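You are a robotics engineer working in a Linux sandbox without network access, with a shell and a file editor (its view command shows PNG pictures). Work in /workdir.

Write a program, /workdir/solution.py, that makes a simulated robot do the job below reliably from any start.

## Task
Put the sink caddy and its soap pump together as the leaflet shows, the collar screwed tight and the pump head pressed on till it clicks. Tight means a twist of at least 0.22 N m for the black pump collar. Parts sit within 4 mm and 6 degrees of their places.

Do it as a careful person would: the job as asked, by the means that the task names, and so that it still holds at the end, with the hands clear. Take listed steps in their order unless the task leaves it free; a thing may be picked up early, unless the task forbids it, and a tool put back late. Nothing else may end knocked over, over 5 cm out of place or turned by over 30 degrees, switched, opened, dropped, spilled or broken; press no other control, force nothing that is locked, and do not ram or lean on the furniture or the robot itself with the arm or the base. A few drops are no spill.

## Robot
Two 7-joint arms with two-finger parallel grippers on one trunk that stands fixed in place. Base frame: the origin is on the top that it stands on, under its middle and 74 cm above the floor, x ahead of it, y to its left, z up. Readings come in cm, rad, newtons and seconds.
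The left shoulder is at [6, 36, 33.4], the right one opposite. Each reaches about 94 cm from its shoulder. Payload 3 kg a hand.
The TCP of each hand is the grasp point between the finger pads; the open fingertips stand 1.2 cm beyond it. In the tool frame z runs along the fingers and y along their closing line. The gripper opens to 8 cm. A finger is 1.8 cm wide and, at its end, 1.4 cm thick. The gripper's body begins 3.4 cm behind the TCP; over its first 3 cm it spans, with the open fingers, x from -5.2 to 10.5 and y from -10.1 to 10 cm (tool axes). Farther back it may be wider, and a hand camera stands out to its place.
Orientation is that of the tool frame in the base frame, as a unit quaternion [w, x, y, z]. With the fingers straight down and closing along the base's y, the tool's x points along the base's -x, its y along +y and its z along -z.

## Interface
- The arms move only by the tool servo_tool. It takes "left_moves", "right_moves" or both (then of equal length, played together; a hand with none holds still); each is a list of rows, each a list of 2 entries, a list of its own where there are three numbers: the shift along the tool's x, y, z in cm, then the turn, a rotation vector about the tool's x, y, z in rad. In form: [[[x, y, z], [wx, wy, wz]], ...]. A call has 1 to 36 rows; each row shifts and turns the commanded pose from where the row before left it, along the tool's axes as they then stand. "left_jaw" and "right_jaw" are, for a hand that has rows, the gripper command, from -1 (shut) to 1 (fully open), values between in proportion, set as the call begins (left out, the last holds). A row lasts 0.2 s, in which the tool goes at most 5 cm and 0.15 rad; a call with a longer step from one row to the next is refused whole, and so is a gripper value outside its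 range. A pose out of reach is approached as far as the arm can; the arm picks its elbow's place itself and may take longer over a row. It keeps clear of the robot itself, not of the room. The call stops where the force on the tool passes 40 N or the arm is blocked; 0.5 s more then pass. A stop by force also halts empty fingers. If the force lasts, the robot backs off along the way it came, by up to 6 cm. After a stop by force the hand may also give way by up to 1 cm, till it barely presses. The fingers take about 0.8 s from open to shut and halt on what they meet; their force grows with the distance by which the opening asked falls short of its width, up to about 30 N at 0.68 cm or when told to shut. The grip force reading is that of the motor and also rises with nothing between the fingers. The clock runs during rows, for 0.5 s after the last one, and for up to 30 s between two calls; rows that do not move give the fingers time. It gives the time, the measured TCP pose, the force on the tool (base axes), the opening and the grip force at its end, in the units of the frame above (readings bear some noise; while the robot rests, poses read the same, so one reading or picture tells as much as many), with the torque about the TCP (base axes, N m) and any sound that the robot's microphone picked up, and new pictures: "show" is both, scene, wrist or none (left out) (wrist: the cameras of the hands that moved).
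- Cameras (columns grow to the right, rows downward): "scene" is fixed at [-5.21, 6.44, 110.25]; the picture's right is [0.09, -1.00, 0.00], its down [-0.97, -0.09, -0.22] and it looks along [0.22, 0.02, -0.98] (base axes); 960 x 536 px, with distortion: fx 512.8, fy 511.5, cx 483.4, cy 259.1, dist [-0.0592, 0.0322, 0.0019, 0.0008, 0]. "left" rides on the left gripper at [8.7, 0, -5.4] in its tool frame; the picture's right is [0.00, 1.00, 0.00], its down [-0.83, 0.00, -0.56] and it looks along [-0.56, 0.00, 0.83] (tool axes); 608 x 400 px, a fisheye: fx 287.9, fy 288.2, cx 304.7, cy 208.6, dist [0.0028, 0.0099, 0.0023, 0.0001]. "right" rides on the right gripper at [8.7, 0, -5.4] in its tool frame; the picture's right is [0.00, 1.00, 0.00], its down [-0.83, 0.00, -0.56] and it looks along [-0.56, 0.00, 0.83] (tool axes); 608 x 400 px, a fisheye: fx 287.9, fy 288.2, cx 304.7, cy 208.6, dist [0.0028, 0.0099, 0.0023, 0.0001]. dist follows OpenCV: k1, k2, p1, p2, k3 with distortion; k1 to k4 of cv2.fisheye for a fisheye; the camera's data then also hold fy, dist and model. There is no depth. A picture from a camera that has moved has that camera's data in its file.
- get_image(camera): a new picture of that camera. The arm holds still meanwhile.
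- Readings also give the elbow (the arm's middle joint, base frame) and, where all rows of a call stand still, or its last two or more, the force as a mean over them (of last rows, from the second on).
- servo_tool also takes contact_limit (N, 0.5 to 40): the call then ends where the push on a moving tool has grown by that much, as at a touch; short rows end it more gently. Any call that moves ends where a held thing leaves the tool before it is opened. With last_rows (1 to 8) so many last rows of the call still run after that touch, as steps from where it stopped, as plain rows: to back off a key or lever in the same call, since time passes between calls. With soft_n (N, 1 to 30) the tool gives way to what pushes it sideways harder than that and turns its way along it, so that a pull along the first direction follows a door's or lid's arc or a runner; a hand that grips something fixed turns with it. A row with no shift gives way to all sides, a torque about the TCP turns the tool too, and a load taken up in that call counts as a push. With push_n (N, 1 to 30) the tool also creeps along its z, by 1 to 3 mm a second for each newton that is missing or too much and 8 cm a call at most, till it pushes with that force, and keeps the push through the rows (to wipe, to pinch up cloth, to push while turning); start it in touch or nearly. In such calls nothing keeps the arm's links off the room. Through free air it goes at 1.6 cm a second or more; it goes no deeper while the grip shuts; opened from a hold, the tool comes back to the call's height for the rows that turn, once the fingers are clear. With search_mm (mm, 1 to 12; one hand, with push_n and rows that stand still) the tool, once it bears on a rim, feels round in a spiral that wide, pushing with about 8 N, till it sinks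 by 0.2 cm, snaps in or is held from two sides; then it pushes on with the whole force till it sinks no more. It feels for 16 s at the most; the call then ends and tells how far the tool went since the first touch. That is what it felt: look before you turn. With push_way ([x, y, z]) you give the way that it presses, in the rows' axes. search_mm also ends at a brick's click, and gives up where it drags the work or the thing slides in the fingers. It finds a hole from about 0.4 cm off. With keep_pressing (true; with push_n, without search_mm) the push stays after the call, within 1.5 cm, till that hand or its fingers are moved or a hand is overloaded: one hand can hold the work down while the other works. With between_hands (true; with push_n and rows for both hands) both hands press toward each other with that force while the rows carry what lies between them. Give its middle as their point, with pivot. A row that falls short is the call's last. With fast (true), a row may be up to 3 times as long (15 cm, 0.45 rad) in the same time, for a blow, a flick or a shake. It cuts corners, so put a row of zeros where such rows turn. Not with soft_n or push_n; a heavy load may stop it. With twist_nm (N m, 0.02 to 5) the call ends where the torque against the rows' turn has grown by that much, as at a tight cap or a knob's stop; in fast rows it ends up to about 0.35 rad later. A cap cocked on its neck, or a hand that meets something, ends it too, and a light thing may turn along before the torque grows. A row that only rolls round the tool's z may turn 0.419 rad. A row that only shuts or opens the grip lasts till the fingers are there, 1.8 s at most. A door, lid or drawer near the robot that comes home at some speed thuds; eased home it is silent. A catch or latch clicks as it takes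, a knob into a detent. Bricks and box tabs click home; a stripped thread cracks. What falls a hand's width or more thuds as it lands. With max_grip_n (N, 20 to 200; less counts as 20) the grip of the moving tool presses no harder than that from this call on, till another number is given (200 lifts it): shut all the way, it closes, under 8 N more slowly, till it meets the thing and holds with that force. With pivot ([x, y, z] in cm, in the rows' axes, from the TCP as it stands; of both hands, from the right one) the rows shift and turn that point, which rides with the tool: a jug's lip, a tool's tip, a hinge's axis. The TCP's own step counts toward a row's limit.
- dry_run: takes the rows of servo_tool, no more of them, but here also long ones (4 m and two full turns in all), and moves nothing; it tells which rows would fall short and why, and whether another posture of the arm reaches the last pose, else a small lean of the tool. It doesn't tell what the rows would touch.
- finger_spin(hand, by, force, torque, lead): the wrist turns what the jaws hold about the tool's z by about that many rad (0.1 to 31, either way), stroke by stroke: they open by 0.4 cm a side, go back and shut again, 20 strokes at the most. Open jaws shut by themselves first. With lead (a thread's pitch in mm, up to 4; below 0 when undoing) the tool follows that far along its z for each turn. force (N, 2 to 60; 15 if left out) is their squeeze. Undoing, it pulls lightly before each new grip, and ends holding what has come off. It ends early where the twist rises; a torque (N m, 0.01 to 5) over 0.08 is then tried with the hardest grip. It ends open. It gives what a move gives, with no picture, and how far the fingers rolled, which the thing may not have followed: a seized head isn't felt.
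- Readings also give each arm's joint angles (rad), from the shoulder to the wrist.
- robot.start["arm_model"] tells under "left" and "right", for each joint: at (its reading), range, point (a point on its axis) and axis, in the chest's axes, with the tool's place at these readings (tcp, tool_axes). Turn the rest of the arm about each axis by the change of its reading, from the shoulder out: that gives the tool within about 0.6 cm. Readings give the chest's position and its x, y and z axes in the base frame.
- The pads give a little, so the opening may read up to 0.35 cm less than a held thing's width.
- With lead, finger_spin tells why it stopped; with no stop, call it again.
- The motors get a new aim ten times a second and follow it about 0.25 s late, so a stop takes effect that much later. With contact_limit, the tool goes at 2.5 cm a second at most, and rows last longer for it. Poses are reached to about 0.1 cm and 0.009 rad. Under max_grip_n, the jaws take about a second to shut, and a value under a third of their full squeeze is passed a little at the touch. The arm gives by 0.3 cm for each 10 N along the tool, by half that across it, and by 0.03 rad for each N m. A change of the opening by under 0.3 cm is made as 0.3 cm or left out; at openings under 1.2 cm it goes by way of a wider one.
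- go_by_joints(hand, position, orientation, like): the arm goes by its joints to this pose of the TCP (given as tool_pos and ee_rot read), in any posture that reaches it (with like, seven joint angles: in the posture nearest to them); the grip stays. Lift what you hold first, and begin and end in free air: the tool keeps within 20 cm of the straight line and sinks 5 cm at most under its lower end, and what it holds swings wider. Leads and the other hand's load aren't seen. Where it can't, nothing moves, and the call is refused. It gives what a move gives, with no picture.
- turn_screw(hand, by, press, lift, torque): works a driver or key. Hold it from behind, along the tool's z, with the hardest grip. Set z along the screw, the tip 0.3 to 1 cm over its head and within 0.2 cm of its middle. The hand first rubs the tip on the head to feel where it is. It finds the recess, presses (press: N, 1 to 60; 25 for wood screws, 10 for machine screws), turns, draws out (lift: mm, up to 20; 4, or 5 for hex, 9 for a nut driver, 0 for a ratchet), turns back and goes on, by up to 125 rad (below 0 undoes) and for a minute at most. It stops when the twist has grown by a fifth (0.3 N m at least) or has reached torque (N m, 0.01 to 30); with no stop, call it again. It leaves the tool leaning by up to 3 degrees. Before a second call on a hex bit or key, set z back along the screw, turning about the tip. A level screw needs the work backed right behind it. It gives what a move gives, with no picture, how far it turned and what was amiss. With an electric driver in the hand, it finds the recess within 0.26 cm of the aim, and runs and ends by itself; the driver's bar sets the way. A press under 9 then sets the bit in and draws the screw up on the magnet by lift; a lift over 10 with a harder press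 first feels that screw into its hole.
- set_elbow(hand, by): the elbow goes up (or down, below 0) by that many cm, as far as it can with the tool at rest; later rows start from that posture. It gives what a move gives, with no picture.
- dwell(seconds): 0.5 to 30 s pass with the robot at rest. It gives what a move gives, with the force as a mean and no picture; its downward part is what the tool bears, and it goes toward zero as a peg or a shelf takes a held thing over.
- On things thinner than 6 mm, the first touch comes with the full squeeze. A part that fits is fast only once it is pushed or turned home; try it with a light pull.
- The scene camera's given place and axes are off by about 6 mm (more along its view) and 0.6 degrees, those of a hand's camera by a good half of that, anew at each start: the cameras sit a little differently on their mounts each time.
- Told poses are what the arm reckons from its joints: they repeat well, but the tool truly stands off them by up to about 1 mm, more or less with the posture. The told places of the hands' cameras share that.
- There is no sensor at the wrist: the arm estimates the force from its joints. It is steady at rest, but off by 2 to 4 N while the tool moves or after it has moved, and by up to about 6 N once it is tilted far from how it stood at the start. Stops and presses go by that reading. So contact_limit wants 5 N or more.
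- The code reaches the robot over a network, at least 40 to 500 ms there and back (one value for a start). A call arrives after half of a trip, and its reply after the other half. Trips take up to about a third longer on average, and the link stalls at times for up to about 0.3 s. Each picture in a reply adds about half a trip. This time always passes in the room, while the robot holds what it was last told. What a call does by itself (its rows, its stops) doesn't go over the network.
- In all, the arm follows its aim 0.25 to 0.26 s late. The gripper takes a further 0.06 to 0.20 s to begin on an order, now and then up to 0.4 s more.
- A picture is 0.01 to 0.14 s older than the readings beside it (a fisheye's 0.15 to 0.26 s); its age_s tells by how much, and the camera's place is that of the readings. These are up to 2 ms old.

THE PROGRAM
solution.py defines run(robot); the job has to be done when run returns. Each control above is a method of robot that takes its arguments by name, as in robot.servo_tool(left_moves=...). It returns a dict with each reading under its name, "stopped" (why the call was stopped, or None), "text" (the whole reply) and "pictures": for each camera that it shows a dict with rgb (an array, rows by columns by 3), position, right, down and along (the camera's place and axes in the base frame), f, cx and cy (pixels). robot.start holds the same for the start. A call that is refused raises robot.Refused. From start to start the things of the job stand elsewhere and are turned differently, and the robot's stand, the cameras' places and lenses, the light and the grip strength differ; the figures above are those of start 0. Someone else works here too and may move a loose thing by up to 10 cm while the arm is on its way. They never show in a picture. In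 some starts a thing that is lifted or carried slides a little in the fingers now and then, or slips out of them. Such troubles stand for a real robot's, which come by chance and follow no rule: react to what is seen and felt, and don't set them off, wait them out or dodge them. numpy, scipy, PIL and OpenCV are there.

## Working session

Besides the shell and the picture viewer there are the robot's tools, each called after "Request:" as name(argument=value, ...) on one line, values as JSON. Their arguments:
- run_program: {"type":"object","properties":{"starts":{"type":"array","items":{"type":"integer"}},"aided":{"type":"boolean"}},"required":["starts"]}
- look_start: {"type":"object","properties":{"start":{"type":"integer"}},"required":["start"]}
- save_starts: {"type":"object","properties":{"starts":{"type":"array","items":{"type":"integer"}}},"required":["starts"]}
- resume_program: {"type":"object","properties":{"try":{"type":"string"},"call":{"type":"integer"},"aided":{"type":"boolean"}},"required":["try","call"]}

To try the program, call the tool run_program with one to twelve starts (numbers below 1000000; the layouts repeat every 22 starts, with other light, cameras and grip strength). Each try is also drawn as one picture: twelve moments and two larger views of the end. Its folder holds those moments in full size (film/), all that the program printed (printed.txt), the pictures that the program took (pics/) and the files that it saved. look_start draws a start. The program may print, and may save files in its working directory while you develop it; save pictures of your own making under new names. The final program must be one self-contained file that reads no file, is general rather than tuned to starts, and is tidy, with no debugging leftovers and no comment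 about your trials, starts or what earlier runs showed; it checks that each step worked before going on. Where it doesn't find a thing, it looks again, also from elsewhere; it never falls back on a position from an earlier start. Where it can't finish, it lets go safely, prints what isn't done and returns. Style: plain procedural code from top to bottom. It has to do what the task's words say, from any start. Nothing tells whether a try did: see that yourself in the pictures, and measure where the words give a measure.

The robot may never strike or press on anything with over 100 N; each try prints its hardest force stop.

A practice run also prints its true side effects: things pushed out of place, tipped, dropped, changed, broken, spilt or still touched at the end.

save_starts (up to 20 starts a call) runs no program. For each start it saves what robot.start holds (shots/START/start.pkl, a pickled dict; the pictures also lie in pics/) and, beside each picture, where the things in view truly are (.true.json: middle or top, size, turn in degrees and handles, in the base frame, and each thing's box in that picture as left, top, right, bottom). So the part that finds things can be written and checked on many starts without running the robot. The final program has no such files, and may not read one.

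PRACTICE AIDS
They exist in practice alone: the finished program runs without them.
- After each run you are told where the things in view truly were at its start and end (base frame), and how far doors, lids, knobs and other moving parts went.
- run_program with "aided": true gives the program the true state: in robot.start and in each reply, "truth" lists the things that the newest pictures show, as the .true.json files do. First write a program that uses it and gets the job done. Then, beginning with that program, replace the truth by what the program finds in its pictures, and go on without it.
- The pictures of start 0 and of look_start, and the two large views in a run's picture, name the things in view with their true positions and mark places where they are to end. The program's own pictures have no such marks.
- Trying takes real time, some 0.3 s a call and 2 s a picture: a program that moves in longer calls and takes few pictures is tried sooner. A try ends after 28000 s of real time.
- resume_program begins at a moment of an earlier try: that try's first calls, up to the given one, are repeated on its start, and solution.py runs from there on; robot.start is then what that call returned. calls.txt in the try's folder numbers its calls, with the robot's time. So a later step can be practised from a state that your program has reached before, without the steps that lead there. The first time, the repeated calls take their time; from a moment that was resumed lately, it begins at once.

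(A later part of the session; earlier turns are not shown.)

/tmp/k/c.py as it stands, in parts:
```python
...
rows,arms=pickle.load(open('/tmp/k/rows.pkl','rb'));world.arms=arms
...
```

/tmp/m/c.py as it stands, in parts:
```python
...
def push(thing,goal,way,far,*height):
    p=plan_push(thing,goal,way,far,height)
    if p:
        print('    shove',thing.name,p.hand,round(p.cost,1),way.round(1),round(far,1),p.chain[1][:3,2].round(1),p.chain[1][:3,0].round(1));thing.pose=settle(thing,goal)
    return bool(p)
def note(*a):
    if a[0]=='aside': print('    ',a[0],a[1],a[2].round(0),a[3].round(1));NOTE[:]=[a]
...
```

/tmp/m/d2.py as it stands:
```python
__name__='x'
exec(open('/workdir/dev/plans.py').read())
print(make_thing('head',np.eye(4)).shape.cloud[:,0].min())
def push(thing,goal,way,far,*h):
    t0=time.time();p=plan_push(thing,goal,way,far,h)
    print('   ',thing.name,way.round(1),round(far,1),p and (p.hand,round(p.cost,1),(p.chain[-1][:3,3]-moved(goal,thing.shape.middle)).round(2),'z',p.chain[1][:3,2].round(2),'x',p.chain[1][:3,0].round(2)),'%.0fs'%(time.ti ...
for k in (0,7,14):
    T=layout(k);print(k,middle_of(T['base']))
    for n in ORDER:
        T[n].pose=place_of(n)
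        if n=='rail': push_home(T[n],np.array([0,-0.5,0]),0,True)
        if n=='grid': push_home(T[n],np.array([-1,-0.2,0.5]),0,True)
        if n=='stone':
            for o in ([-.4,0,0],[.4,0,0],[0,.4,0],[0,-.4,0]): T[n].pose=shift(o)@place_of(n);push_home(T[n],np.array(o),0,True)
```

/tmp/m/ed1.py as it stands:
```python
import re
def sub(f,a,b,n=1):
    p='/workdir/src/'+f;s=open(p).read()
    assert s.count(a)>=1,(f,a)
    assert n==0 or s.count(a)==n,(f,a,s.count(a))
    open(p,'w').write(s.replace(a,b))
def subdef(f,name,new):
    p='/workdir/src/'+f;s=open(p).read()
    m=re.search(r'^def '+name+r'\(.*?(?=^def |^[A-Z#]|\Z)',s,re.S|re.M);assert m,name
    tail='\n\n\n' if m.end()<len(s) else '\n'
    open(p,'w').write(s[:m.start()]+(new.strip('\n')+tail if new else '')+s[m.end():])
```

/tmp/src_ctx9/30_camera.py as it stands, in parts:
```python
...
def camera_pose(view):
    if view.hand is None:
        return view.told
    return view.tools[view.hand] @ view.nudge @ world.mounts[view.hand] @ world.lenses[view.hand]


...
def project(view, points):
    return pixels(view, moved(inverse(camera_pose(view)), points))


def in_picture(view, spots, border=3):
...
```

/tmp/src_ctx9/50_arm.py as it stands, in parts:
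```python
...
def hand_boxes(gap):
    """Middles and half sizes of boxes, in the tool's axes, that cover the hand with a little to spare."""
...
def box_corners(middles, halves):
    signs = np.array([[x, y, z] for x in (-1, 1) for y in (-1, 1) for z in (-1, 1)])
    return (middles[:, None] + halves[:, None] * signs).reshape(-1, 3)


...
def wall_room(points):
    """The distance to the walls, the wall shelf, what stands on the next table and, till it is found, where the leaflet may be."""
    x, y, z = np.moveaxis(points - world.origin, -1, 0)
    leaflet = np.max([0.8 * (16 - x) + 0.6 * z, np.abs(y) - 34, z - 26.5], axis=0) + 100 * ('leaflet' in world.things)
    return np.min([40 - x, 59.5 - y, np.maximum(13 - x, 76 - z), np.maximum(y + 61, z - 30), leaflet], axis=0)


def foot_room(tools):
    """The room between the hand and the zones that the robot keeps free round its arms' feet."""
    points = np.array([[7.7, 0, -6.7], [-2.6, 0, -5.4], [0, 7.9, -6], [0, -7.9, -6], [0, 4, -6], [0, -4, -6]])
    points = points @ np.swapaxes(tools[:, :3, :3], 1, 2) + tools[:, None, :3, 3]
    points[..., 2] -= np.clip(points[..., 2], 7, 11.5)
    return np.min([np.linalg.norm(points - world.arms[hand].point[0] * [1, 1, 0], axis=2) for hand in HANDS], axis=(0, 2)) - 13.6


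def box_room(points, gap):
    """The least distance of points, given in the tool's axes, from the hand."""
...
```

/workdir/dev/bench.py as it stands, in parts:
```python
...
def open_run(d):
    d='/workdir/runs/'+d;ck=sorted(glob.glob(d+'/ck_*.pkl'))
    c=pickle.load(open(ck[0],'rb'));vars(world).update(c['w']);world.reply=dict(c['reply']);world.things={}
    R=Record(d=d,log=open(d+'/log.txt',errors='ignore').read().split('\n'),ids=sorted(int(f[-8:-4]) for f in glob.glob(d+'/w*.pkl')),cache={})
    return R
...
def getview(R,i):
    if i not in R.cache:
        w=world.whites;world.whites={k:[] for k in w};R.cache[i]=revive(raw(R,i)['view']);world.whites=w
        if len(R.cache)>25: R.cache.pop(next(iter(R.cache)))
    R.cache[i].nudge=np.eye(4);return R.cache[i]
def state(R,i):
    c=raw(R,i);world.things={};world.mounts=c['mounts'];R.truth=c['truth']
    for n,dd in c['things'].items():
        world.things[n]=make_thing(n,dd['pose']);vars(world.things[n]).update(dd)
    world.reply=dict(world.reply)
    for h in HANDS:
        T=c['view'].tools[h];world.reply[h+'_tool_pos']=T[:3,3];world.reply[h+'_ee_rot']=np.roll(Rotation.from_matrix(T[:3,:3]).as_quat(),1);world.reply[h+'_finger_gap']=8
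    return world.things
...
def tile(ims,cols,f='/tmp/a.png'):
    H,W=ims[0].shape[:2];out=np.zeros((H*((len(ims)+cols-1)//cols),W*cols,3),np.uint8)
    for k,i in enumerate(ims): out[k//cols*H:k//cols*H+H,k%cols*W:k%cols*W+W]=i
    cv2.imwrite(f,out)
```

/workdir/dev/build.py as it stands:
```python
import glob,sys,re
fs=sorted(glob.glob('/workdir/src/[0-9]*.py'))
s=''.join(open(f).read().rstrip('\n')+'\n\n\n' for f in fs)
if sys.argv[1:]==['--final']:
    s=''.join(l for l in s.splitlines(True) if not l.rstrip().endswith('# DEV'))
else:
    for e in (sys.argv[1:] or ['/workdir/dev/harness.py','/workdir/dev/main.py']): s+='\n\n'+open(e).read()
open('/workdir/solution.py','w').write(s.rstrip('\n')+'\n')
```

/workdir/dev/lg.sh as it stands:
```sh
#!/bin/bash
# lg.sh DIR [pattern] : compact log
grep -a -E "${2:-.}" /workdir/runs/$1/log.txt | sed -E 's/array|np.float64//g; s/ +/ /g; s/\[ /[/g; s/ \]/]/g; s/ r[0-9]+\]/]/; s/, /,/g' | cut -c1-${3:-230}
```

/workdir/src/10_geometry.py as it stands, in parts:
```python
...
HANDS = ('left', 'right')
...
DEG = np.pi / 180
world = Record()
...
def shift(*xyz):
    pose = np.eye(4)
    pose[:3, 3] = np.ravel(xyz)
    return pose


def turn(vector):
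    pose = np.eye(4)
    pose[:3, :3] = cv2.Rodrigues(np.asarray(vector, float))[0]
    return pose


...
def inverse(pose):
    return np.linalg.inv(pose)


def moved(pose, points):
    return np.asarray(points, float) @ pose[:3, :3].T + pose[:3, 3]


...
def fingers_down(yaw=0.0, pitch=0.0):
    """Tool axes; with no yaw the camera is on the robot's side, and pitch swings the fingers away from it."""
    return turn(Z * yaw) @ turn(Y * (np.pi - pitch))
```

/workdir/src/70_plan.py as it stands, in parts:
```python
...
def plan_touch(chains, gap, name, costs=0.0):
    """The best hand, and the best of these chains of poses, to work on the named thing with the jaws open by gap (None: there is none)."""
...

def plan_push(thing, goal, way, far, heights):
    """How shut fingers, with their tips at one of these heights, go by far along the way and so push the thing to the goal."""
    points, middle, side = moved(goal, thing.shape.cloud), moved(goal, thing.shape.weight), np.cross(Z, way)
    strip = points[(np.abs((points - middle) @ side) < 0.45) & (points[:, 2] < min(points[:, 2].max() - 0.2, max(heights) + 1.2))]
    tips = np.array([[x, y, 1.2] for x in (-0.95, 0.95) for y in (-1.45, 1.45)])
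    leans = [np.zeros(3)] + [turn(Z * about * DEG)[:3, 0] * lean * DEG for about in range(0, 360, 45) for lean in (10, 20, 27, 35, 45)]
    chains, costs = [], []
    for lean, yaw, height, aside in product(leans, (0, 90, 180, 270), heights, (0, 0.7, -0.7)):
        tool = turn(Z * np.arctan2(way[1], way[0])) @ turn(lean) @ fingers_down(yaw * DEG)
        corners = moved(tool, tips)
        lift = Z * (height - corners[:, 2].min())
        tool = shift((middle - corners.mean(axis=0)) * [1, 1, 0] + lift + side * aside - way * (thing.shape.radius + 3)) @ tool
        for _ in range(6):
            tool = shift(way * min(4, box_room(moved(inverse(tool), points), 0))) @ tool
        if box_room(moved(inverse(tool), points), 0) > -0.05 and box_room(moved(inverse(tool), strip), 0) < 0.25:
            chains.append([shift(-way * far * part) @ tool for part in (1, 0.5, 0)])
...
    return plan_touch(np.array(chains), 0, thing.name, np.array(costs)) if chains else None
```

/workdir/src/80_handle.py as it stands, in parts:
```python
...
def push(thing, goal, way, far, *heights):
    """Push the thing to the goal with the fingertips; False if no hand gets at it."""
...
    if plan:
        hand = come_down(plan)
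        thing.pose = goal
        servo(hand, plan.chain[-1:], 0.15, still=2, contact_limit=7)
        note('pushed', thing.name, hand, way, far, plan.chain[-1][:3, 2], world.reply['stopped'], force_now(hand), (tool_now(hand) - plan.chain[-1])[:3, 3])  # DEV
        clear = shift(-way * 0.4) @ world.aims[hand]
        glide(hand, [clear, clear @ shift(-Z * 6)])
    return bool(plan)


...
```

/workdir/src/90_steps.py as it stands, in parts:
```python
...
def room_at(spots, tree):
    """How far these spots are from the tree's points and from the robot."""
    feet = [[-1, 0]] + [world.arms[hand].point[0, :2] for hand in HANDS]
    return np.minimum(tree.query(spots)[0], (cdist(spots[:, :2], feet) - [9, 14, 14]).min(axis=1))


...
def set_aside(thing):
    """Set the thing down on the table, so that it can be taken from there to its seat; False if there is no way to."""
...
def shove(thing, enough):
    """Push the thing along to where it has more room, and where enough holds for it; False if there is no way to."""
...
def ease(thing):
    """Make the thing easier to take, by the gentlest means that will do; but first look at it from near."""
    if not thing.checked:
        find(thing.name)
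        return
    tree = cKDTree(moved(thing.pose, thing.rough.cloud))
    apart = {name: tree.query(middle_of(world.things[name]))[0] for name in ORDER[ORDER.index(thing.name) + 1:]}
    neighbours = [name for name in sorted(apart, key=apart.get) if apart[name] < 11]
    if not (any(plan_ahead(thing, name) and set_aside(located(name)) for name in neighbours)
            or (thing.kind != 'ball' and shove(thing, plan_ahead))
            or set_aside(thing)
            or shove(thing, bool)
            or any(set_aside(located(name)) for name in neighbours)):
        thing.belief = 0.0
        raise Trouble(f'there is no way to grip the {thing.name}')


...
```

```bash
cd /workdir; cat > /tmp/m/ed5.py <<'E'
exec(open('/tmp/m/ed1.py').read())
subdef('70_plan.py','plan_push','''
def plan_push(thing, goal, way, far, heights, gap):
    """How the foremost finger, with its tip at one of these heights, goes by far along the way and so pushes the thing to the goal."""
    points, middle, side = moved(goal, thing.shape.cloud), moved(goal, thing.shape.weight), np.cross(Z, way)
    strip = points[(np.abs((points - middle) @ side) < 0.45) & (points[:, 2] < min(points[:, 2].max() - 0.2, max(heights) + 1.2))]
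    back = middle + way * ((points - middle) @ way).min()
    leans = [turn(Z * about * DEG)[:3, 0] * lean * DEG for about in range(0, 360, 45) for lean in ((10,) if gap else (10, 20, 27, 35, 45))]
    chains, costs = [], []
    for lean, yaw, height, aside in product([Z * 0] + leans, (90, 270) if gap else (0, 90, 180, 270), heights, (0, 0.7, -0.7)):
        tool = turn(Z * np.arctan2(way[1], way[0])) @ turn(lean) @ fingers_down(yaw * DEG)
        across = np.sign(tool[:3, 1] @ way) * np.array([gap / 2 or -1.45, gap / 2 + 1.45]) if gap else (-1.45, 1.45)
        corners = moved(tool, [[x, y, 1.2] for x in (-0.95, 0.95) for y in across])
        tool = shift((back - corners.mean(axis=0)) * [1, 1, 0] + Z * (height - corners[:, 2].min()) + side * aside - way * 3) @ tool
        if foot_room(tool[None])[0] < -3 or moved(tool, box_corners(*hand_boxes(gap)))[:, 2].min() < 0:
            continue
        for _ in range(6):
            tool = shift(way * min(4, box_room(moved(inverse(tool), points), gap))) @ tool
        if box_room(moved(inverse(tool), points), gap) > -0.05 and box_room(moved(inverse(tool), strip), gap) < 0.25:
            chains.append([shift(-way * far * part) @ tool for part in (1, 0.5, 0)])
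            costs.append(1.5 * abs(aside) + height - heights[0] + 3 * abs((tool[:3, 0] @ way) * (tool[:3, 0] @ side)))
    return plan_touch(np.array(chains), gap, thing.name, np.array(costs)) if chains else None
''')
sub('70_plan.py',"np.array([gap / 2 or -1.45, gap / 2 + 1.45])","(gap / 2 + np.array([0, 1.45]))")
sub('80_handle.py',"    plan = plan_push(thing, goal, way, far, heights)\n","    plan = min(filter(None, (plan_push(thing, goal, way, far, heights, gap) for gap in (0, 8))), key=lambda plan: plan.cost, default=None)\n")
sub('80_handle.py',"note('pushed', thing.name, hand,","note('pushed', thing.name, hand, plan.gap,")
sub('90_steps.py','''            or (thing.kind != 'ball' and shove(thing, plan_ahead))
            or set_aside(thing)
            or shove(thing, bool)
''','''            or set_aside(thing) or shove(thing, plan_ahead) or shove(thing, bool)
''')
sub('90_steps.py','''    """How far these spots are from the tree's points and from the robot."""''','''    """How far these spots are from the tree's points, the walls and the robot."""''')
sub('90_steps.py',"    return np.minimum(tree.query(spots)[0], (cdist(spots[:, :2], feet) - [9, 14, 14]).min(axis=1))","    return np.min([tree.query(spots)[0], wall_room(spots) - 8, (cdist(spots[:, :2], feet) - [9, 14, 14]).min(axis=1)], axis=0)")
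subdef('50_arm.py','foot_room','''
def foot_room(tools):
    """The room between the hand and the zones that the robot keeps free round its arms' feet."""
    points = np.array([[7.6, 0, -7.4], [-2.3, 0, -5.4], [0, 7.3, -5.6], [0, -7.3, -5.6], [0, 3.7, -5.6], [0, -3.7, -5.6]])
    points = points @ np.swapaxes(tools[:, :3, :3], 1, 2) + tools[:, None, :3, 3]
    points[..., 2] -= np.clip(points[..., 2], 8, 13.5)
    return np.min([np.linalg.norm(points - world.arms[hand].point[0] * [1.02, 0.99, 0], axis=2) for hand in HANDS], axis=(0, 2)) - 13.35
''')
E
python /tmp/m/ed5.py
python - <<'E'
for f in ('/tmp/m/c.py','/tmp/m/d2.py'):
    s=open(f).read()
    s=s.replace("plan_push(thing,goal,way,far,height)","min(filter(None, (plan_push(thing, goal, way, far, height, gap) for gap in (0, 8))), key=lambda plan: plan.cost, default=None)").replace("plan_push(thing,goal,way,far,h)","min(filter(None, (plan_push(thing, goal, way, far, h, gap) for gap in (0, 8))), key=lambda plan: plan.cost, default=None)").replace("p.hand,round(p.cost,1)","p.hand,p.gap,round(float(p.cost),1)").replace("for k in (0,7,14)","for k in (0,7)")
    open(f,'w').write(s)
E
export OPENBLAS_NUM_THREADS=1; (python /tmp/m/c.py 6 4 1 3 > /tmp/m/c1.txt 2>&1 &  (python /tmp/m/d2.py;python /tmp/m/c.py 8 12 )> /tmp/m/c2.txt 2>&1; wait); cat /tmp/m/c1.txt /tmp/m/c2.txt | sed 's/array//g; s/  */ /g'
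```

```text
6 rail [ 36. -43.] right 7.2 1.6 2s
 aside grid [ 16. -12. 0.] [0. 0. 1.]
6 NONE 2s grid [ 21. -30.] pick grid left cost 10.1 w 5.6 open 6.4 grip [0. 3.5 2.6] [-0. -0.6 -0.8] 12s
6 stone [ 29. -37.] left 7.6 1.6 1s
 aside plunger [12. 13. 1.] [ 0.7 0.7 -0.1]
4 AHEAD plunger [36. 30.] pick plunger right cost 7.9 w 1.4 open 3.0 grip [0.7 0. 1.3] [-1. 0. -0.3] 15s
4 plunger [13. 14.] right 9.0 1.6 3s
4 collar [11. 56.] left 7.7 1.6 4s
 aside head [13. 15. 0.] [0. 0. 1.]
4 NONE 6s head [13. 50.] pick head left cost 11.8 w 6.2 open 7.8 grip [-1.8 -0.1 1.9] [ 0. 0.3 -1. ] 16s
 aside stone [13. 14. 0.] [0. 0. 1.]
4 NONE 11s stone [ 6. -16.] pick stone right cost 9.5 w 6.2 open 7.0 grip [-1.3 0. 2.5] [-0.1 0. -1. ] 27s
 aside head [18. 12. 0.] [0. 0. 1.]
1 NONE 3s head [18. 33.] pick head left cost 10.6 w 0.7 open 2.3 grip [-3.8 0. 2.5] [ 0.3 0. -1. ] 9s
1 stone [ 12. -14.] left 7.6 1.6 1s
3 ball [35. 32.] left 7.4 1.6 2s
3 collar [13. 55.] left 7.1 1.6 3s
3 head [25. 52.] left 12.9 0.8 16s
3 grid [ 23. -28.] right 8.6 1.6 2s
3 stone [ 16. -16.] left 10.1 1.6 2s
-4.979402884079732
0 [34. 5.8 1.2]
 rail [0. 1. 0.] 1.6 ('right', 0, 0.3, ([ 0.21, -11.02, 0.73]), 'z', ([-0.17, 0. , -0.98]), 'x', ([-0., -1., -0.])) 5s
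 grid [1. 0. 0.] 2.0 ('right', 8, 0.9, ([-8.03, -0. , 2.36]), 'z', ([-0.17, 0. , -0.98]), 'x', ([-0., -1., -0.])) 5s
 grid [0. 1. 0.] 1.0 ('right', 0, 2.3, ([-0.21, -5.47, 1.58]), 'z', ([ 0.17, -0. , -0.98]), 'x', ([-0.98, 0. , -0.17])) 2s
 stone [1. 0. 0.] 1.1 ('right', 0, 1.1, ([-3.69, 0. , 1.04]), 'z', ([ 0.45, 0. , -0.89]), 'x', ([-0., -1., -0.])) 4s
 stone [-1. -0. -0.] 1.1 None 2s
 stone [-0. -1. -0.] 1.1 None 2s
 stone [0. 1. 0.] 1.1 ('right', 0, 2.0, ([-0.69, -4.06, 1.13]), 'z', ([ 0.57, 0. , -0.82]), 'x', ([-0., -1., -0.])) 2s
7 [34. 0.8 1.2]
 rail [0. 1. 0.] 1.6 ('right', 0, 0.4, ([ 0.41, -11.02, 0.92]), 'z', ([-0.34, 0. , -0.94]), 'x', ([-0., -1., -0.])) 4s
 grid [1. 0. 0.] 2.0 ('right', 8, 1.0, ([-8.03, -0. , 2.36]), 'z', ([-0.17, 0. , -0.98]), 'x', ([-0., -1., -0.])) 5s
 grid [0. 1. 0.] 1.0 ('left', 8, 2.1, ([-0.21, -9.47, 1.58]), 'z', ([ 0.17, -0. , -0.98]), 'x', ([-0.98, 0. , -0.17])) 2s
 stone [1. 0. 0.] 1.1 ('left', 8, 1.3, ([-7.45, -0.11, 0.12]), 'z', ([ 0.12, 0.12, -0.98]), 'x', ([-0.01, 0.99, 0.12])) 4s
 stone [-1. -0. -0.] 1.1 None 2s
 stone [-0. -1. -0.] 1.1 None 2s
 stone [0. 1. 0.] 1.1 ('right', 0, 2.2, ([-0.69, -4.06, 1.13]), 'z', ([ 0.57, 0. , -0.82]), 'x', ([-0., -1., -0.])) 2s
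 aside ball [20. 11. 0.] [0. 0. 1.]
8 AHEAD ball [33. 26.] pick ball right cost 4.8 w 1.4 open 3.0 grip [0.5 0. 1.7] [ 0. 0. -1.] 10s
 aside head [18. 11. 0.] [0. 0. 1.]
8 NONE 3s head [16. 45.] pick head left cost 10.5 w 6.2 open 7.0 grip [-1.9 0.8 2.1] [ 0. -0.3 -1. ] 22s
8 stone [ 18. -25.] left 8.0 1.6 1s
 aside head [19. 3. 0.] [0. 0. 1.]
12 NONE 4s head [19. 41.] pick head left cost 7.9 w 6.2 open 7.8 grip [-1.8 -0.6 2.1] [ 0. 0.7 -0.7] 14s
12 rail [ 37. -40.] right 7.4 1.6 2s
```

```bash
cd /workdir; cat > /tmp/m/ed6.py <<'E'
exec(open('/tmp/m/ed1.py').read())
sub('70_plan.py',"            costs.append(1.5 * abs(aside) + height - heights[0] + 3 * abs((tool[:3, 0] @ way) * (tool[:3, 0] @ side)))",
"            facing = np.abs(way @ tool[:3, :2]).max()\n            costs.append(1.5 * abs(aside) + height - heights[0] + 4 * np.arccos(min(1, facing)))")
E
python /tmp/m/ed6.py; echo '{"max":7,"cap":1700,"94":"caddy","101":"caddy","96":"pump","100":"pump"}' > modes.json; python dev/build.py; python dev/build.py --final >/dev/null; python -m pyflakes solution.py 2>&1 | head; python dev/build.py
```

```text
python3.13: No module named pyflakes
```

Request:
run_program(starts=[94,101,96,100], aided=true)

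```text
start 94: the program ran to its end; ended at 278 s after 131 calls; force stops 1, the hardest at 40 N; side effects: none; picture: runs/020_start94/film.png
truly, at the start (base frame, cm): square soap bottle middle [42.2, 24.2, 6.6], turned 77.0 degrees; white pump barrel middle [44.3, 15.9, 6.7], turned -92.0 degrees; steel valve ball middle [39.1, 30.7, 1.5], turned -126.0 degrees; pump spring middle [36.4, 12.6, 1.9], turned -74.0 degrees; pump plunger middle [49.9, 37.4, 2.2], turned 28.0 degrees; square rail post middle [47.8, -29.3, 7.5], turned -2.0 degrees; square rail post middle [47.6, -35.6, 7.5], turned -2.0 degrees; steel cloth rail middle [36.3, -43.2, 2.7], turned -92.0 degrees; slatted drip grid middle [21.0, -29.5, 0.7], turned 95.0 degrees; scouring stone middle [28.8, -36.9, 2.1], turned -2.0 degrees; orange brush cup middle [32.5, -26.6, 2.9], turned 142.0 degrees; wooden palm brush middle [39.1, -36.4, 4.5], turned -92.0 degrees; black pump collar middle [25.9, 36.0, 2.0], turned -3.0 degrees; steel pump head middle [15.9, 23.7, 1.2], turned -50.0 degrees; caddy leaflet middle [64.1, -8.3, 13.3], turned -89.0 degrees; blue caddy board middle [38.1, -35.2, 1.4], turned -92.0 degrees
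truly, at the end (base frame, cm): square soap bottle middle [42.2, 24.2, 6.6], turned 77.0 degrees; white pump barrel middle [44.3, 15.9, 6.7], turned -92.0 degrees; steel valve ball middle [39.1, 30.7, 1.5], turned -126.0 degrees; pump spring middle [36.4, 12.6, 1.9], turned -74.0 degrees; pump plunger middle [49.9, 37.4, 2.2], turned 28.0 degrees; square rail post middle [37.8, -15.7, 6.9], turned 90.0 degrees; square rail post middle [37.8, 0.3, 6.9], turned 90.0 degrees; steel cloth rail middle [72.5, -60.4, 0.7], turned -16.0 degrees; slatted drip grid middle [21.0, -29.5, 0.7], turned 95.0 degrees; scouring stone middle [28.8, -36.9, 2.1], turned -2.0 degrees; orange brush cup middle [32.5, -26.6, 2.9], turned 142.0 degrees; wooden palm brush middle [39.1, -36.4, 4.5], turned -92.0 degrees; black pump collar middle [25.9, 36.0, 2.0], turned -3.0 degrees; steel pump head middle [15.9, 23.7, 1.2], turned -50.0 degrees; blue pump board middle [36.0, 23.3, 2.5], turned -92.0 degrees; blue caddy board middle [38.1, -35.2, 1.4], turned -92.0 degrees
rail: the right arm was stopped (stopped in row 6 (right hand): the held thing left the to
rail: the right arm was stopped (stopped (right hand): the force on the tool passed its li
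ine 2447, in build
    if not persist(install, name, 16):
           ~~~~~~~^^^^^^^^^^^^^^^^^^^
  File "solution.py", line 2427, in persist
    if work(name):
       ~~~~^^^^^^
  File "solution.py", line 2410, in install
    thing = world.things[name]
            ~~~~~~~~~~~~^^^^^^
KeyError: 'rail'

t 278 cpu 86 calls 129

start 101: the program ran to its end; ended at 687 s after 340 calls; force stops 0; side effects: none; picture: runs/020_start101/film.png
truly, at the start (base frame, cm): square soap bottle middle [41.5, 28.7, 6.6], turned 52.0 degrees; white pump barrel middle [45.3, 17.6, 6.7], turned -90.0 degrees; steel valve ball middle [49.3, 27.1, 1.5], turned 38.0 degrees; pump spring middle [26.6, 14.1, 1.9], turned 113.0 degrees; pump plunger middle [54.1, 23.1, 0.6], turned -90.0 degrees; square rail post middle [46.3, -27.0, 7.5], turned 0.0 degrees; square rail post middle [46.3, -33.4, 7.5], turned 0.0 degrees; steel cloth rail middle [35.2, -41.3, 2.7], turned -90.0 degrees; slatted drip grid middle [29.8, -49.2, 1.1], turned 145.0 degrees; scouring stone middle [25.6, -35.6, 2.1], turned -98.0 degrees; orange brush cup middle [45.6, -20.2, 2.6], turned 72.0 degrees; wooden palm brush middle [40.4, -31.5, 4.5], turned 55.0 degrees; black pump collar middle [26.3, 37.6, 1.9], turned -173.0 degrees; steel pump head middle [18.6, 24.0, 1.2], turned 133.0 degrees; caddy leaflet middle [61.8, -4.2, 13.3], turned -90.0 degrees; blue pump board middle [36.8, 24.8, 2.5], turned -90.0 degrees
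truly, at the end (base frame, cm): square soap bottle middle [41.5, 28.7, 6.6], turned 52.0 degrees; white pump barrel middle [45.3, 17.6, 6.7], turned -90.0 degrees; steel valve ball middle [49.3, 27.1, 1.5], turned 38.0 degrees; pump spring middle [26.6, 14.1, 1.9], turned 113.0 degrees; pump plunger middle [54.1, 23.1, 0.6], turned -90.0 degrees; square rail post middle [37.8, 0.2, 6.9], turned 90.0 degrees; square rail post middle [37.8, -15.6, 6.9], turned 90.0 degrees; steel cloth rail middle [37.8, -7.8, 12.0], turned 0.0 degrees; slatted drip grid middle [32.2, -3.4, 2.5], turned 90.0 degrees; scouring stone middle [32.1, -3.5, 4.5], turned -95.0 degrees; orange brush cup middle [32.1, -13.0, 3.1], turned -78.0 degrees; wooden palm brush middle [32.1, -13.0, 5.2], turned -111.0 degrees; black pump collar middle [26.3, 37.6, 1.9], turned -173.0 degrees; steel pump head middle [18.6, 24.0, 1.2], turned 133.0 degrees; blue caddy board middle [36.8, -33.2, 1.4], turned -90.0 degrees; blue pump board middle [36.8, 24.8, 2.5], turned -90.0 degrees
The caddy and its pump are put together.
t 686 cpu 189 calls 337

start 96: the program ran to its end; ended at 792 s after 279 calls; force stops 0; side effects: none; picture: runs/020_start96/film.png
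truly, at the start (base frame, cm): square soap bottle middle [48.3, 47.9, 6.6], turned 5.0 degrees; white pump barrel middle [45.3, 32.6, 6.7], turned -90.0 degrees; steel valve ball middle [33.3, 26.4, 0.7], turned -139.0 degrees; pump spring middle [37.5, 38.2, 1.9], turned 145.0 degrees; pump plunger middle [50.3, 33.5, 3.0], turned 105.0 degrees; square rail post middle [46.3, -12.0, 7.5], turned 0.0 degrees; square rail post middle [46.3, -18.4, 7.5], turned 0.0 degrees; steel cloth rail middle [35.2, -26.3, 2.7], turned -90.0 degrees; slatted drip grid middle [23.9, -10.3, 1.5], turned 101.0 degrees; scouring stone middle [17.6, -25.4, 1.3], turned -171.0 degrees; orange brush cup middle [38.2, -9.5, 2.9], turned 138.0 degrees; wooden palm brush middle [37.8, -18.3, 4.5], turned 105.0 degrees; black pump collar middle [26.1, 36.0, 2.2], turned 91.0 degrees; steel pump head middle [15.9, 45.1, 1.2], turned -162.0 degrees; caddy leaflet middle [64.9, -0.1, 13.3], turned -90.0 degrees; blue pump board middle [36.8, 39.8, 2.5], turned -90.0 degrees
truly, at the end (base frame, cm): square soap bottle middle [32.6, 20.6, 6.4], turned 1.0 degrees; pump plunger middle [32.6, 20.5, 14.4], turned -135.0 degrees; square rail post middle [46.3, -12.0, 7.5], turned 0.0 degrees; square rail post middle [46.3, -18.4, 7.5], turned 0.0 degrees; steel cloth rail middle [35.2, -26.3, 2.7], turned -90.0 degrees; slatted drip grid middle [23.9, -10.3, 1.5], turned 101.0 degrees; scouring stone middle [17.6, -25.4, 1.3], turned -171.0 degrees; orange brush cup middle [38.2, -9.5, 2.9], turned 138.0 degrees; wooden palm brush middle [37.8, -18.3, 4.5], turned 105.0 degrees; black pump collar middle [32.6, 20.6, 12.4], turned 128.0 degrees; steel pump head middle [15.9, 45.1, 1.2],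 turned -162.0 degrees; blue caddy board middle [36.8, -18.2, 1.4], turned -90.0 degrees
head: no free way for the left arm
head: no free way for the left arm
ine 2447, in build
    if not persist(install, name, 16):
           ~~~~~~~^^^^^^^^^^^^^^^^^^^
  File "solution.py", line 2427, in persist
    if work(name):
       ~~~~^^^^^^
  File "solution.py", line 2410, in install
    thing = world.things[name]
            ~~~~~~~~~~~~^^^^^^
KeyError: 'head'

t 792 cpu 232 calls 278

start 100: the program ran to its end; ended at 633 s after 285 calls; force stops 0; side effects: none; picture: runs/020_start100/film.png
truly, at the start (base frame, cm): square soap bottle middle [32.3, 40.4, 6.6], turned 172.0 degrees; white pump barrel middle [45.3, 22.6, 6.7], turned -90.0 degrees; steel valve ball middle [43.0, 26.7, 1.5], turned 40.0 degrees; pump spring middle [40.8, 17.5, 1.1], turned -139.0 degrees; pump plunger middle [35.0, 23.6, 3.0], turned 24.0 degrees; square rail post middle [47.6, -25.2, 7.5], turned 1.0 degrees; square rail post middle [47.7, -31.6, 7.5], turned 1.0 degrees; steel cloth rail middle [36.9, -39.7, 2.7], turned -89.0 degrees; slatted drip grid middle [25.9, -23.9, 1.5], turned 2.0 degrees; scouring stone middle [29.1, -33.8, 2.1], turned 1.0 degrees; orange brush cup middle [40.1, -21.4, 2.9], turned 14.0 degrees; wooden palm brush middle [39.3, -32.8, 4.5], turned -89.0 degrees; black pump collar middle [25.3, 26.6, 2.2], turned 86.0 degrees; steel pump head middle [18.8, 40.6, 1.2], turned 15.0 degrees; caddy leaflet middle [63.7, 2.3, 13.3], turned -90.0 degrees; blue caddy board middle [38.2, -31.6, 1.4], turned -89.0 degrees
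truly, at the end (base frame, cm): square soap bottle middle [32.6, 10.6, 6.4], turned -179.0 degrees; pump plunger middle [32.5, 10.6, 14.4], turned 67.0 degrees; square rail post middle [47.6, -25.2, 7.5], turned 1.0 degrees; square rail post middle [47.7, -31.6, 7.5], turned 1.0 degrees; steel cloth rail middle [36.9, -39.7, 2.7], turned -89.0 degrees; slatted drip grid middle [25.9, -23.9, 1.5], turned 2.0 degrees; scouring stone middle [29.1, -33.8, 2.1], turned 1.0 degrees; orange brush cup middle [40.1, -21.4, 2.9], turned 14.0 degrees; wooden palm brush middle [39.3, -32.8, 4.5], turned -89.0 degrees; black pump collar middle [32.6, 10.6, 12.4], turned 92.0 degrees; steel pump head middle [30.6, 10.6, 16.5], turned -90.0 degrees; blue caddy board middle [38.2, -31.6, 1.4], turned -89.0 degrees; blue pump board middle [36.8, 29.8, 2.5], turned -90.0 degrees
The caddy and its pump are put together.
t 633 cpu 166 calls 285
```

```bash
cd /workdir; dev/lg.sh 020_start94 . 260 | tail -32 | head -18; tail -12 runs/020_start94/calls.txt | cut -c1-260; echo; dev/lg.sh 020_start96 . 200 | sed -n '/MARK head/,$p' | head -14
```

```text
[106 t232] plan rail ('right',(7.2),([0.5 ,0. ,19.45]),([-1.,0.,-0.]),([-1.77,0.52,1.32,2.68,2.57,-0.51,-3.05]))
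[110 t243] confirm rail [36.43 -43.27 2.66] s0.76 lean[-57.27 1.67] 0.71 0.58 [0. 0.76 0.66] TRUE rail=[36.3,-43.2,2.7] y-92.0 t90
[112 t246] confirm rail [36.38 -43.27 2.69] s0.71 lean[-57.27 1.56] 0.64 0.58 [0. 0.71 0.6] TRUE rail=[36.3,-43.2,2.7] y-92.0 t90
[114 t250] gripped rail 1.67 1.75 [0.7 -0.2 0.5]
[116 t252] in hand rail 0.67 ((0.67),([0.05,0.05,-0.15]),-1) ((0.57),([0.05,0.04,-0.24]),-1)
[116 t252] REFUSED go_by_joints it found no way there; nothing moved right [-1.67 0.55 1.29 2.72 2.45 -0.46 -2.86] [-0.95 0.12 0.99 2.34 1.55 0.36 -2.4]
[117 t255] REFUSED go_by_joints it found no way there; nothing moved right [-1.5 0.46 1.22 2.62 2.26 -0.28 -2.77] [-0.95 0.12 0.99 2.34 1.55 0.36 -2.4]
[118 t255] STOP servo_tool stopped in row 6 (right hand): the held thing left the tool; the commanded pose is now the measured one
[118 t255] SOUND servo_tool thud
[118 t258] TROUBLE rail the right arm was stopped (stopped in row 6 (right hand): the held thing left the tool; the commanded pose is now the measured one)
[125 t270] watch right 4.43 [60.37 -48.9 19.92] [-0.23 0.21 0. 2.17 -0. 0.76 -2.33]
[126 t270] STOP go_by_joints stopped (right hand): the force on the tool passed its limit at 40 N (the readings are from after the stop); the commanded pose is now the measured on
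[126 t274] no glance: the right arm was stopped (stopped (right hand): the force on the tool passed its limit at 40 N (the readings are from after the stop); the commanded pose is now the measured one)
[126 t274] TROUBLE rail the right arm was stopped (stopped (right hand): the force on the tool passed its limit at 40 N (the readings are from after the stop); the commanded pose is now the measured one)
[129 t278] Traceback (most recent call last):
 File "solution.py",line 2609,in run
 _run(Spy(robot))
 ~~~~^^^^^^^^^^^^
118 257.7 s servo_tool
119 258.8 s servo_tool
120 259.8 s servo_tool
121 261.2 s servo_tool
122 263.9 s servo_tool
123 264.9 s servo_tool
124 268.5 s go_by_joints
125 270.5 s servo_tool
126 273.6 s go_by_joints
127 274.5 s servo_tool
128 275.5 s servo_tool
129 278.4 s servo_tool

[262 t690] === MARK head
[262 t690] plan head None
[264 t700] watch left 4.85 [31.53 44.84 16.66] [-0.28 -0.04 0.06 2.6 -0.16 1.35 -0.13]
[266 t703] watch left 7.38 [-7.85 45.66 17.7] [-2.3 -0.35 -0.16 2.9 -0.11 1.38 -0.01]
[266 t703] no glance: no free way for the left arm
[266 t703] watch left 7.95 [16.06 20.94 17.52] [0.93 -0.3 -0.03 2.87 0.07 1.36 0.07]
[269 t716] watch left 8.25 [-5.1 57.1 17.52] [-2.42 -0.36 -0.06 2.94 0.64 1.17 0.49]
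[274 t732] try head [15.92 45.13 1.7] 0.64 [15.96 45.04 1.18] 3
[274 t732] search head 0.64 [15.96 45.04 1.18] 0.03 TRUE head=[15.9,45.1,1.2] y-162.0 t0
[274 t732] watch left 4.57 [28.2 44.79 9.71] [-0.31 0.1 0.06 2.71 -0.21 1.12 -0.09]
[274 t732] no glance: no free way for the left arm
[274 t732] watch left 5.0 [28.51 37.48 14.09] [0.05 -0.1 0.1 2.78 -0.28 1.22 -0.19]
[274 t732] no glance: no free way for the left arm
[274 t732] watch left 5.0 [29.84 40.14 13.35] [-0.27 -0.04 -0.1 2.74 0.3 1.2 0.19]
```

View /workdir/runs/020_start94/film.png

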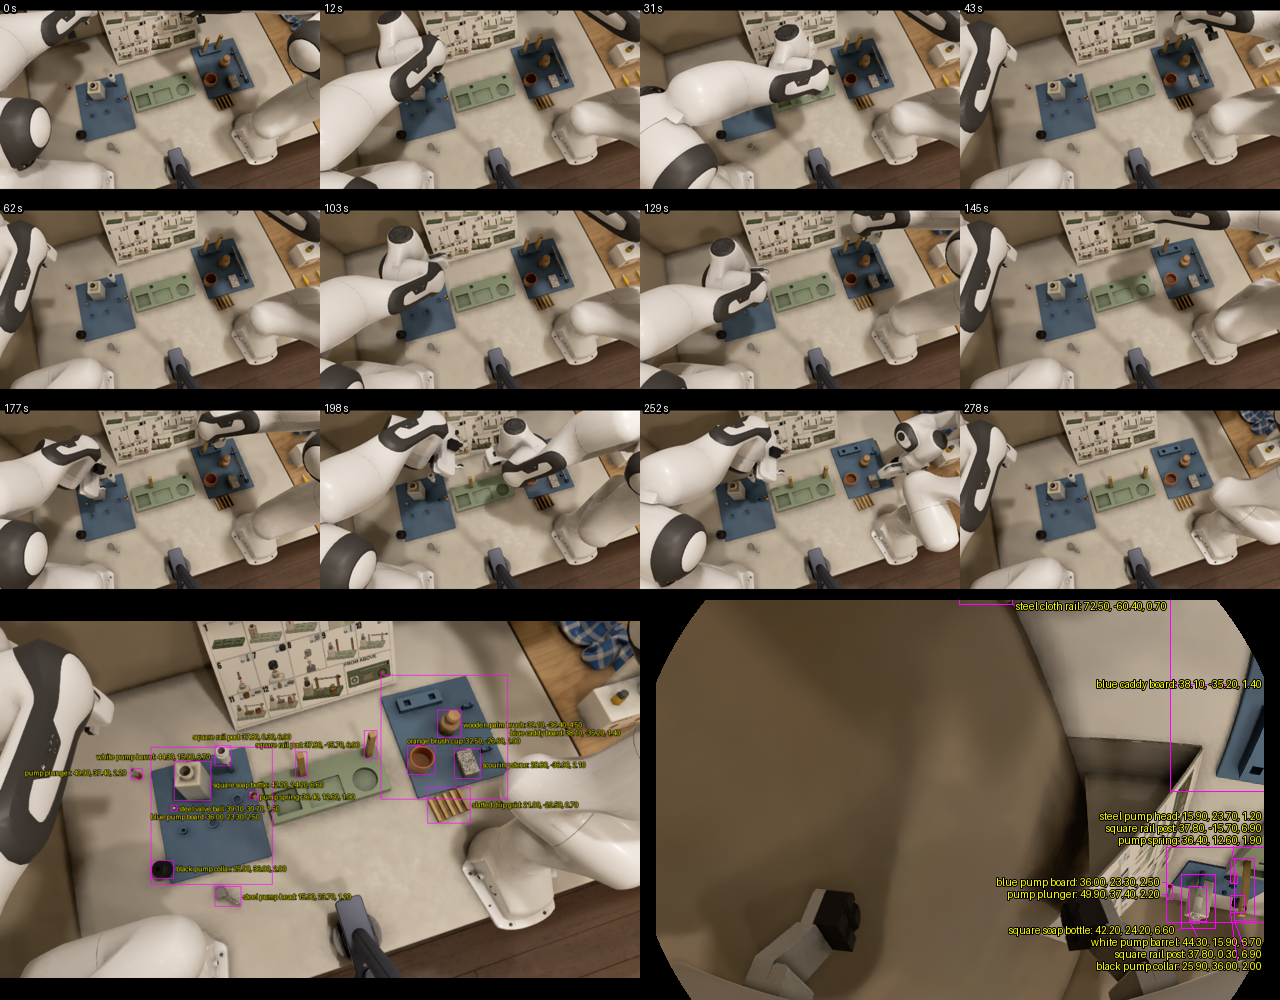

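```bash
cd /workdir; ls runs/020_start94 | tail -22 | tr '\n' ' '; ls runs/020_start94/film runs/020_start94/pics | tail -8; grep -a "STOP" runs/020_start94/log.txt | cut -c150-600; sed -n 1,60p dev/harness.py | cut -c1-220 | grep -n "class Spy" -A26
```

```text
w0054.pkl w0058.pkl w0062.pkl w0066.pkl w0067.pkl w0069.pkl w0070.pkl w0076.pkl w0077.pkl w0080.pkl w0082.pkl w0086.pkl w0088.pkl w0093.pkl w0094.pkl w0096.pkl w0097.pkl w0105.pkl w0106.pkl w0110.pkl w0112.pkl w0116.pkl 128_left.json
128_left.png
133_right.json
133_right.png
135_right.json
135_right.png
140_right.json
140_right.png

mmanded pose is now the measured on
11:class Spy:
12-    def __init__(s,robot): s.r=robot;s.Refused=robot.Refused;s.start=robot.start
13-    def __getattr__(s,k):
14-        f=getattr(s.r,k)
15-        def call(**kw):
16-            try: r=f(**kw)
17-            except s.Refused as e:
18-                note('REFUSED',k,str(e)[:100],kw.get('hand'),joints_now(kw.get('hand','left')),np.array(kw.get('like',[0])));raise
19-            DEV.calls+=1
20-            if r.get('truth'):
21-                new=truth_list(r['truth'])
22-                for n,t in new.items():
23-                    old=DEV.truth.get(n)
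24-                    if old and n[:4]!='post' and n!=getattr(DEV,'step',0) and np.abs(np.subtract(old['centre'],t['centre'])).max()>0.45: note('MOVED',n,old['centre'],t['centre'],t['tilt'])
25-                DEV.truth.update(new)
26-            if r.get('stopped') and 'contact_limit' not in kw: note('STOP',k,r['stopped'][:150])
27-            if 'leant' in r.get('text',''): note('LEANT',[l for l in r['text'].split('\n') if 'leant' in l])
28-            for key in r:
29-                if 'heard' in key and r[key]: note('SOUND',k,r[key])
30-            return r
31-        return call
32-def truth_list(truth):
33-    out={}
34-    for t in truth:
35-        n=NAMES.get(t['name'])
36-        if n=='post': n='post 2' if 'post 1' in out else 'post 1'
37-        if n: out[n]=t
```

```bash
cd /workdir; ls runs/020_start94/film; cat > /tmp/m/w.py <<'E'
exec(open('/workdir/dev/bench.py').read())
R=open_run('020_start94');state(R,116);print(world.origin)
ims=[]
# survey views of the right hand that look toward the far right corner
P=np.array([[72.5,-60.4,0.7],[66,-49,20],[66,-60,20]])
best=[]
for i in R.ids:
    v=getview(R,i)
    if v.hand:
        uv=project(v,P);best.append((-in_picture(v,uv,10).sum(),np.linalg.norm(uv[0]-[304,200]),i))
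for _,_,i in sorted(best)[:2]:
    v=getview(R,i);im=(np.clip(v.image/np.percentile(v.image,99),0,1)**0.7*255).astype(np.uint8)[:,:,::-1].copy()
    for x in (world.origin[0]+32,world.origin[0]+40):
        for y in np.arange(-80,0,2):
            u=project(v,np.array([[x,y,0]]))[0]
            if in_picture(v,u[None])[0]: cv2.circle(im,tuple(u.astype(int)),1,(0,0,255),-1)
    for x in np.arange(30,80,2):
        u=project(v,np.array([[x,world.origin[1]-61,0]]))[0]
        if in_picture(v,u[None])[0]: cv2.circle(im,tuple(u.astype(int)),1,(0,255,0),-1)
    ims.append(im);print(i,camera_pose(v)[:3,3].round(0))
tile(ims,2)
E
OPENBLAS_NUM_THREADS=1 python /tmp/m/w.py
```

```text
00_0s.png
01_12s.png
02_31s.png
03_43s.png
04_62s.png
05_103s.png
06_129s.png
07_145s.png
08_177s.png
09_198s.png
10_252s.png
11_278s.png
[34.05 -4.18 -0.  ]
77 [45. 28. 16.]
69 [45. 28. 16.]
```

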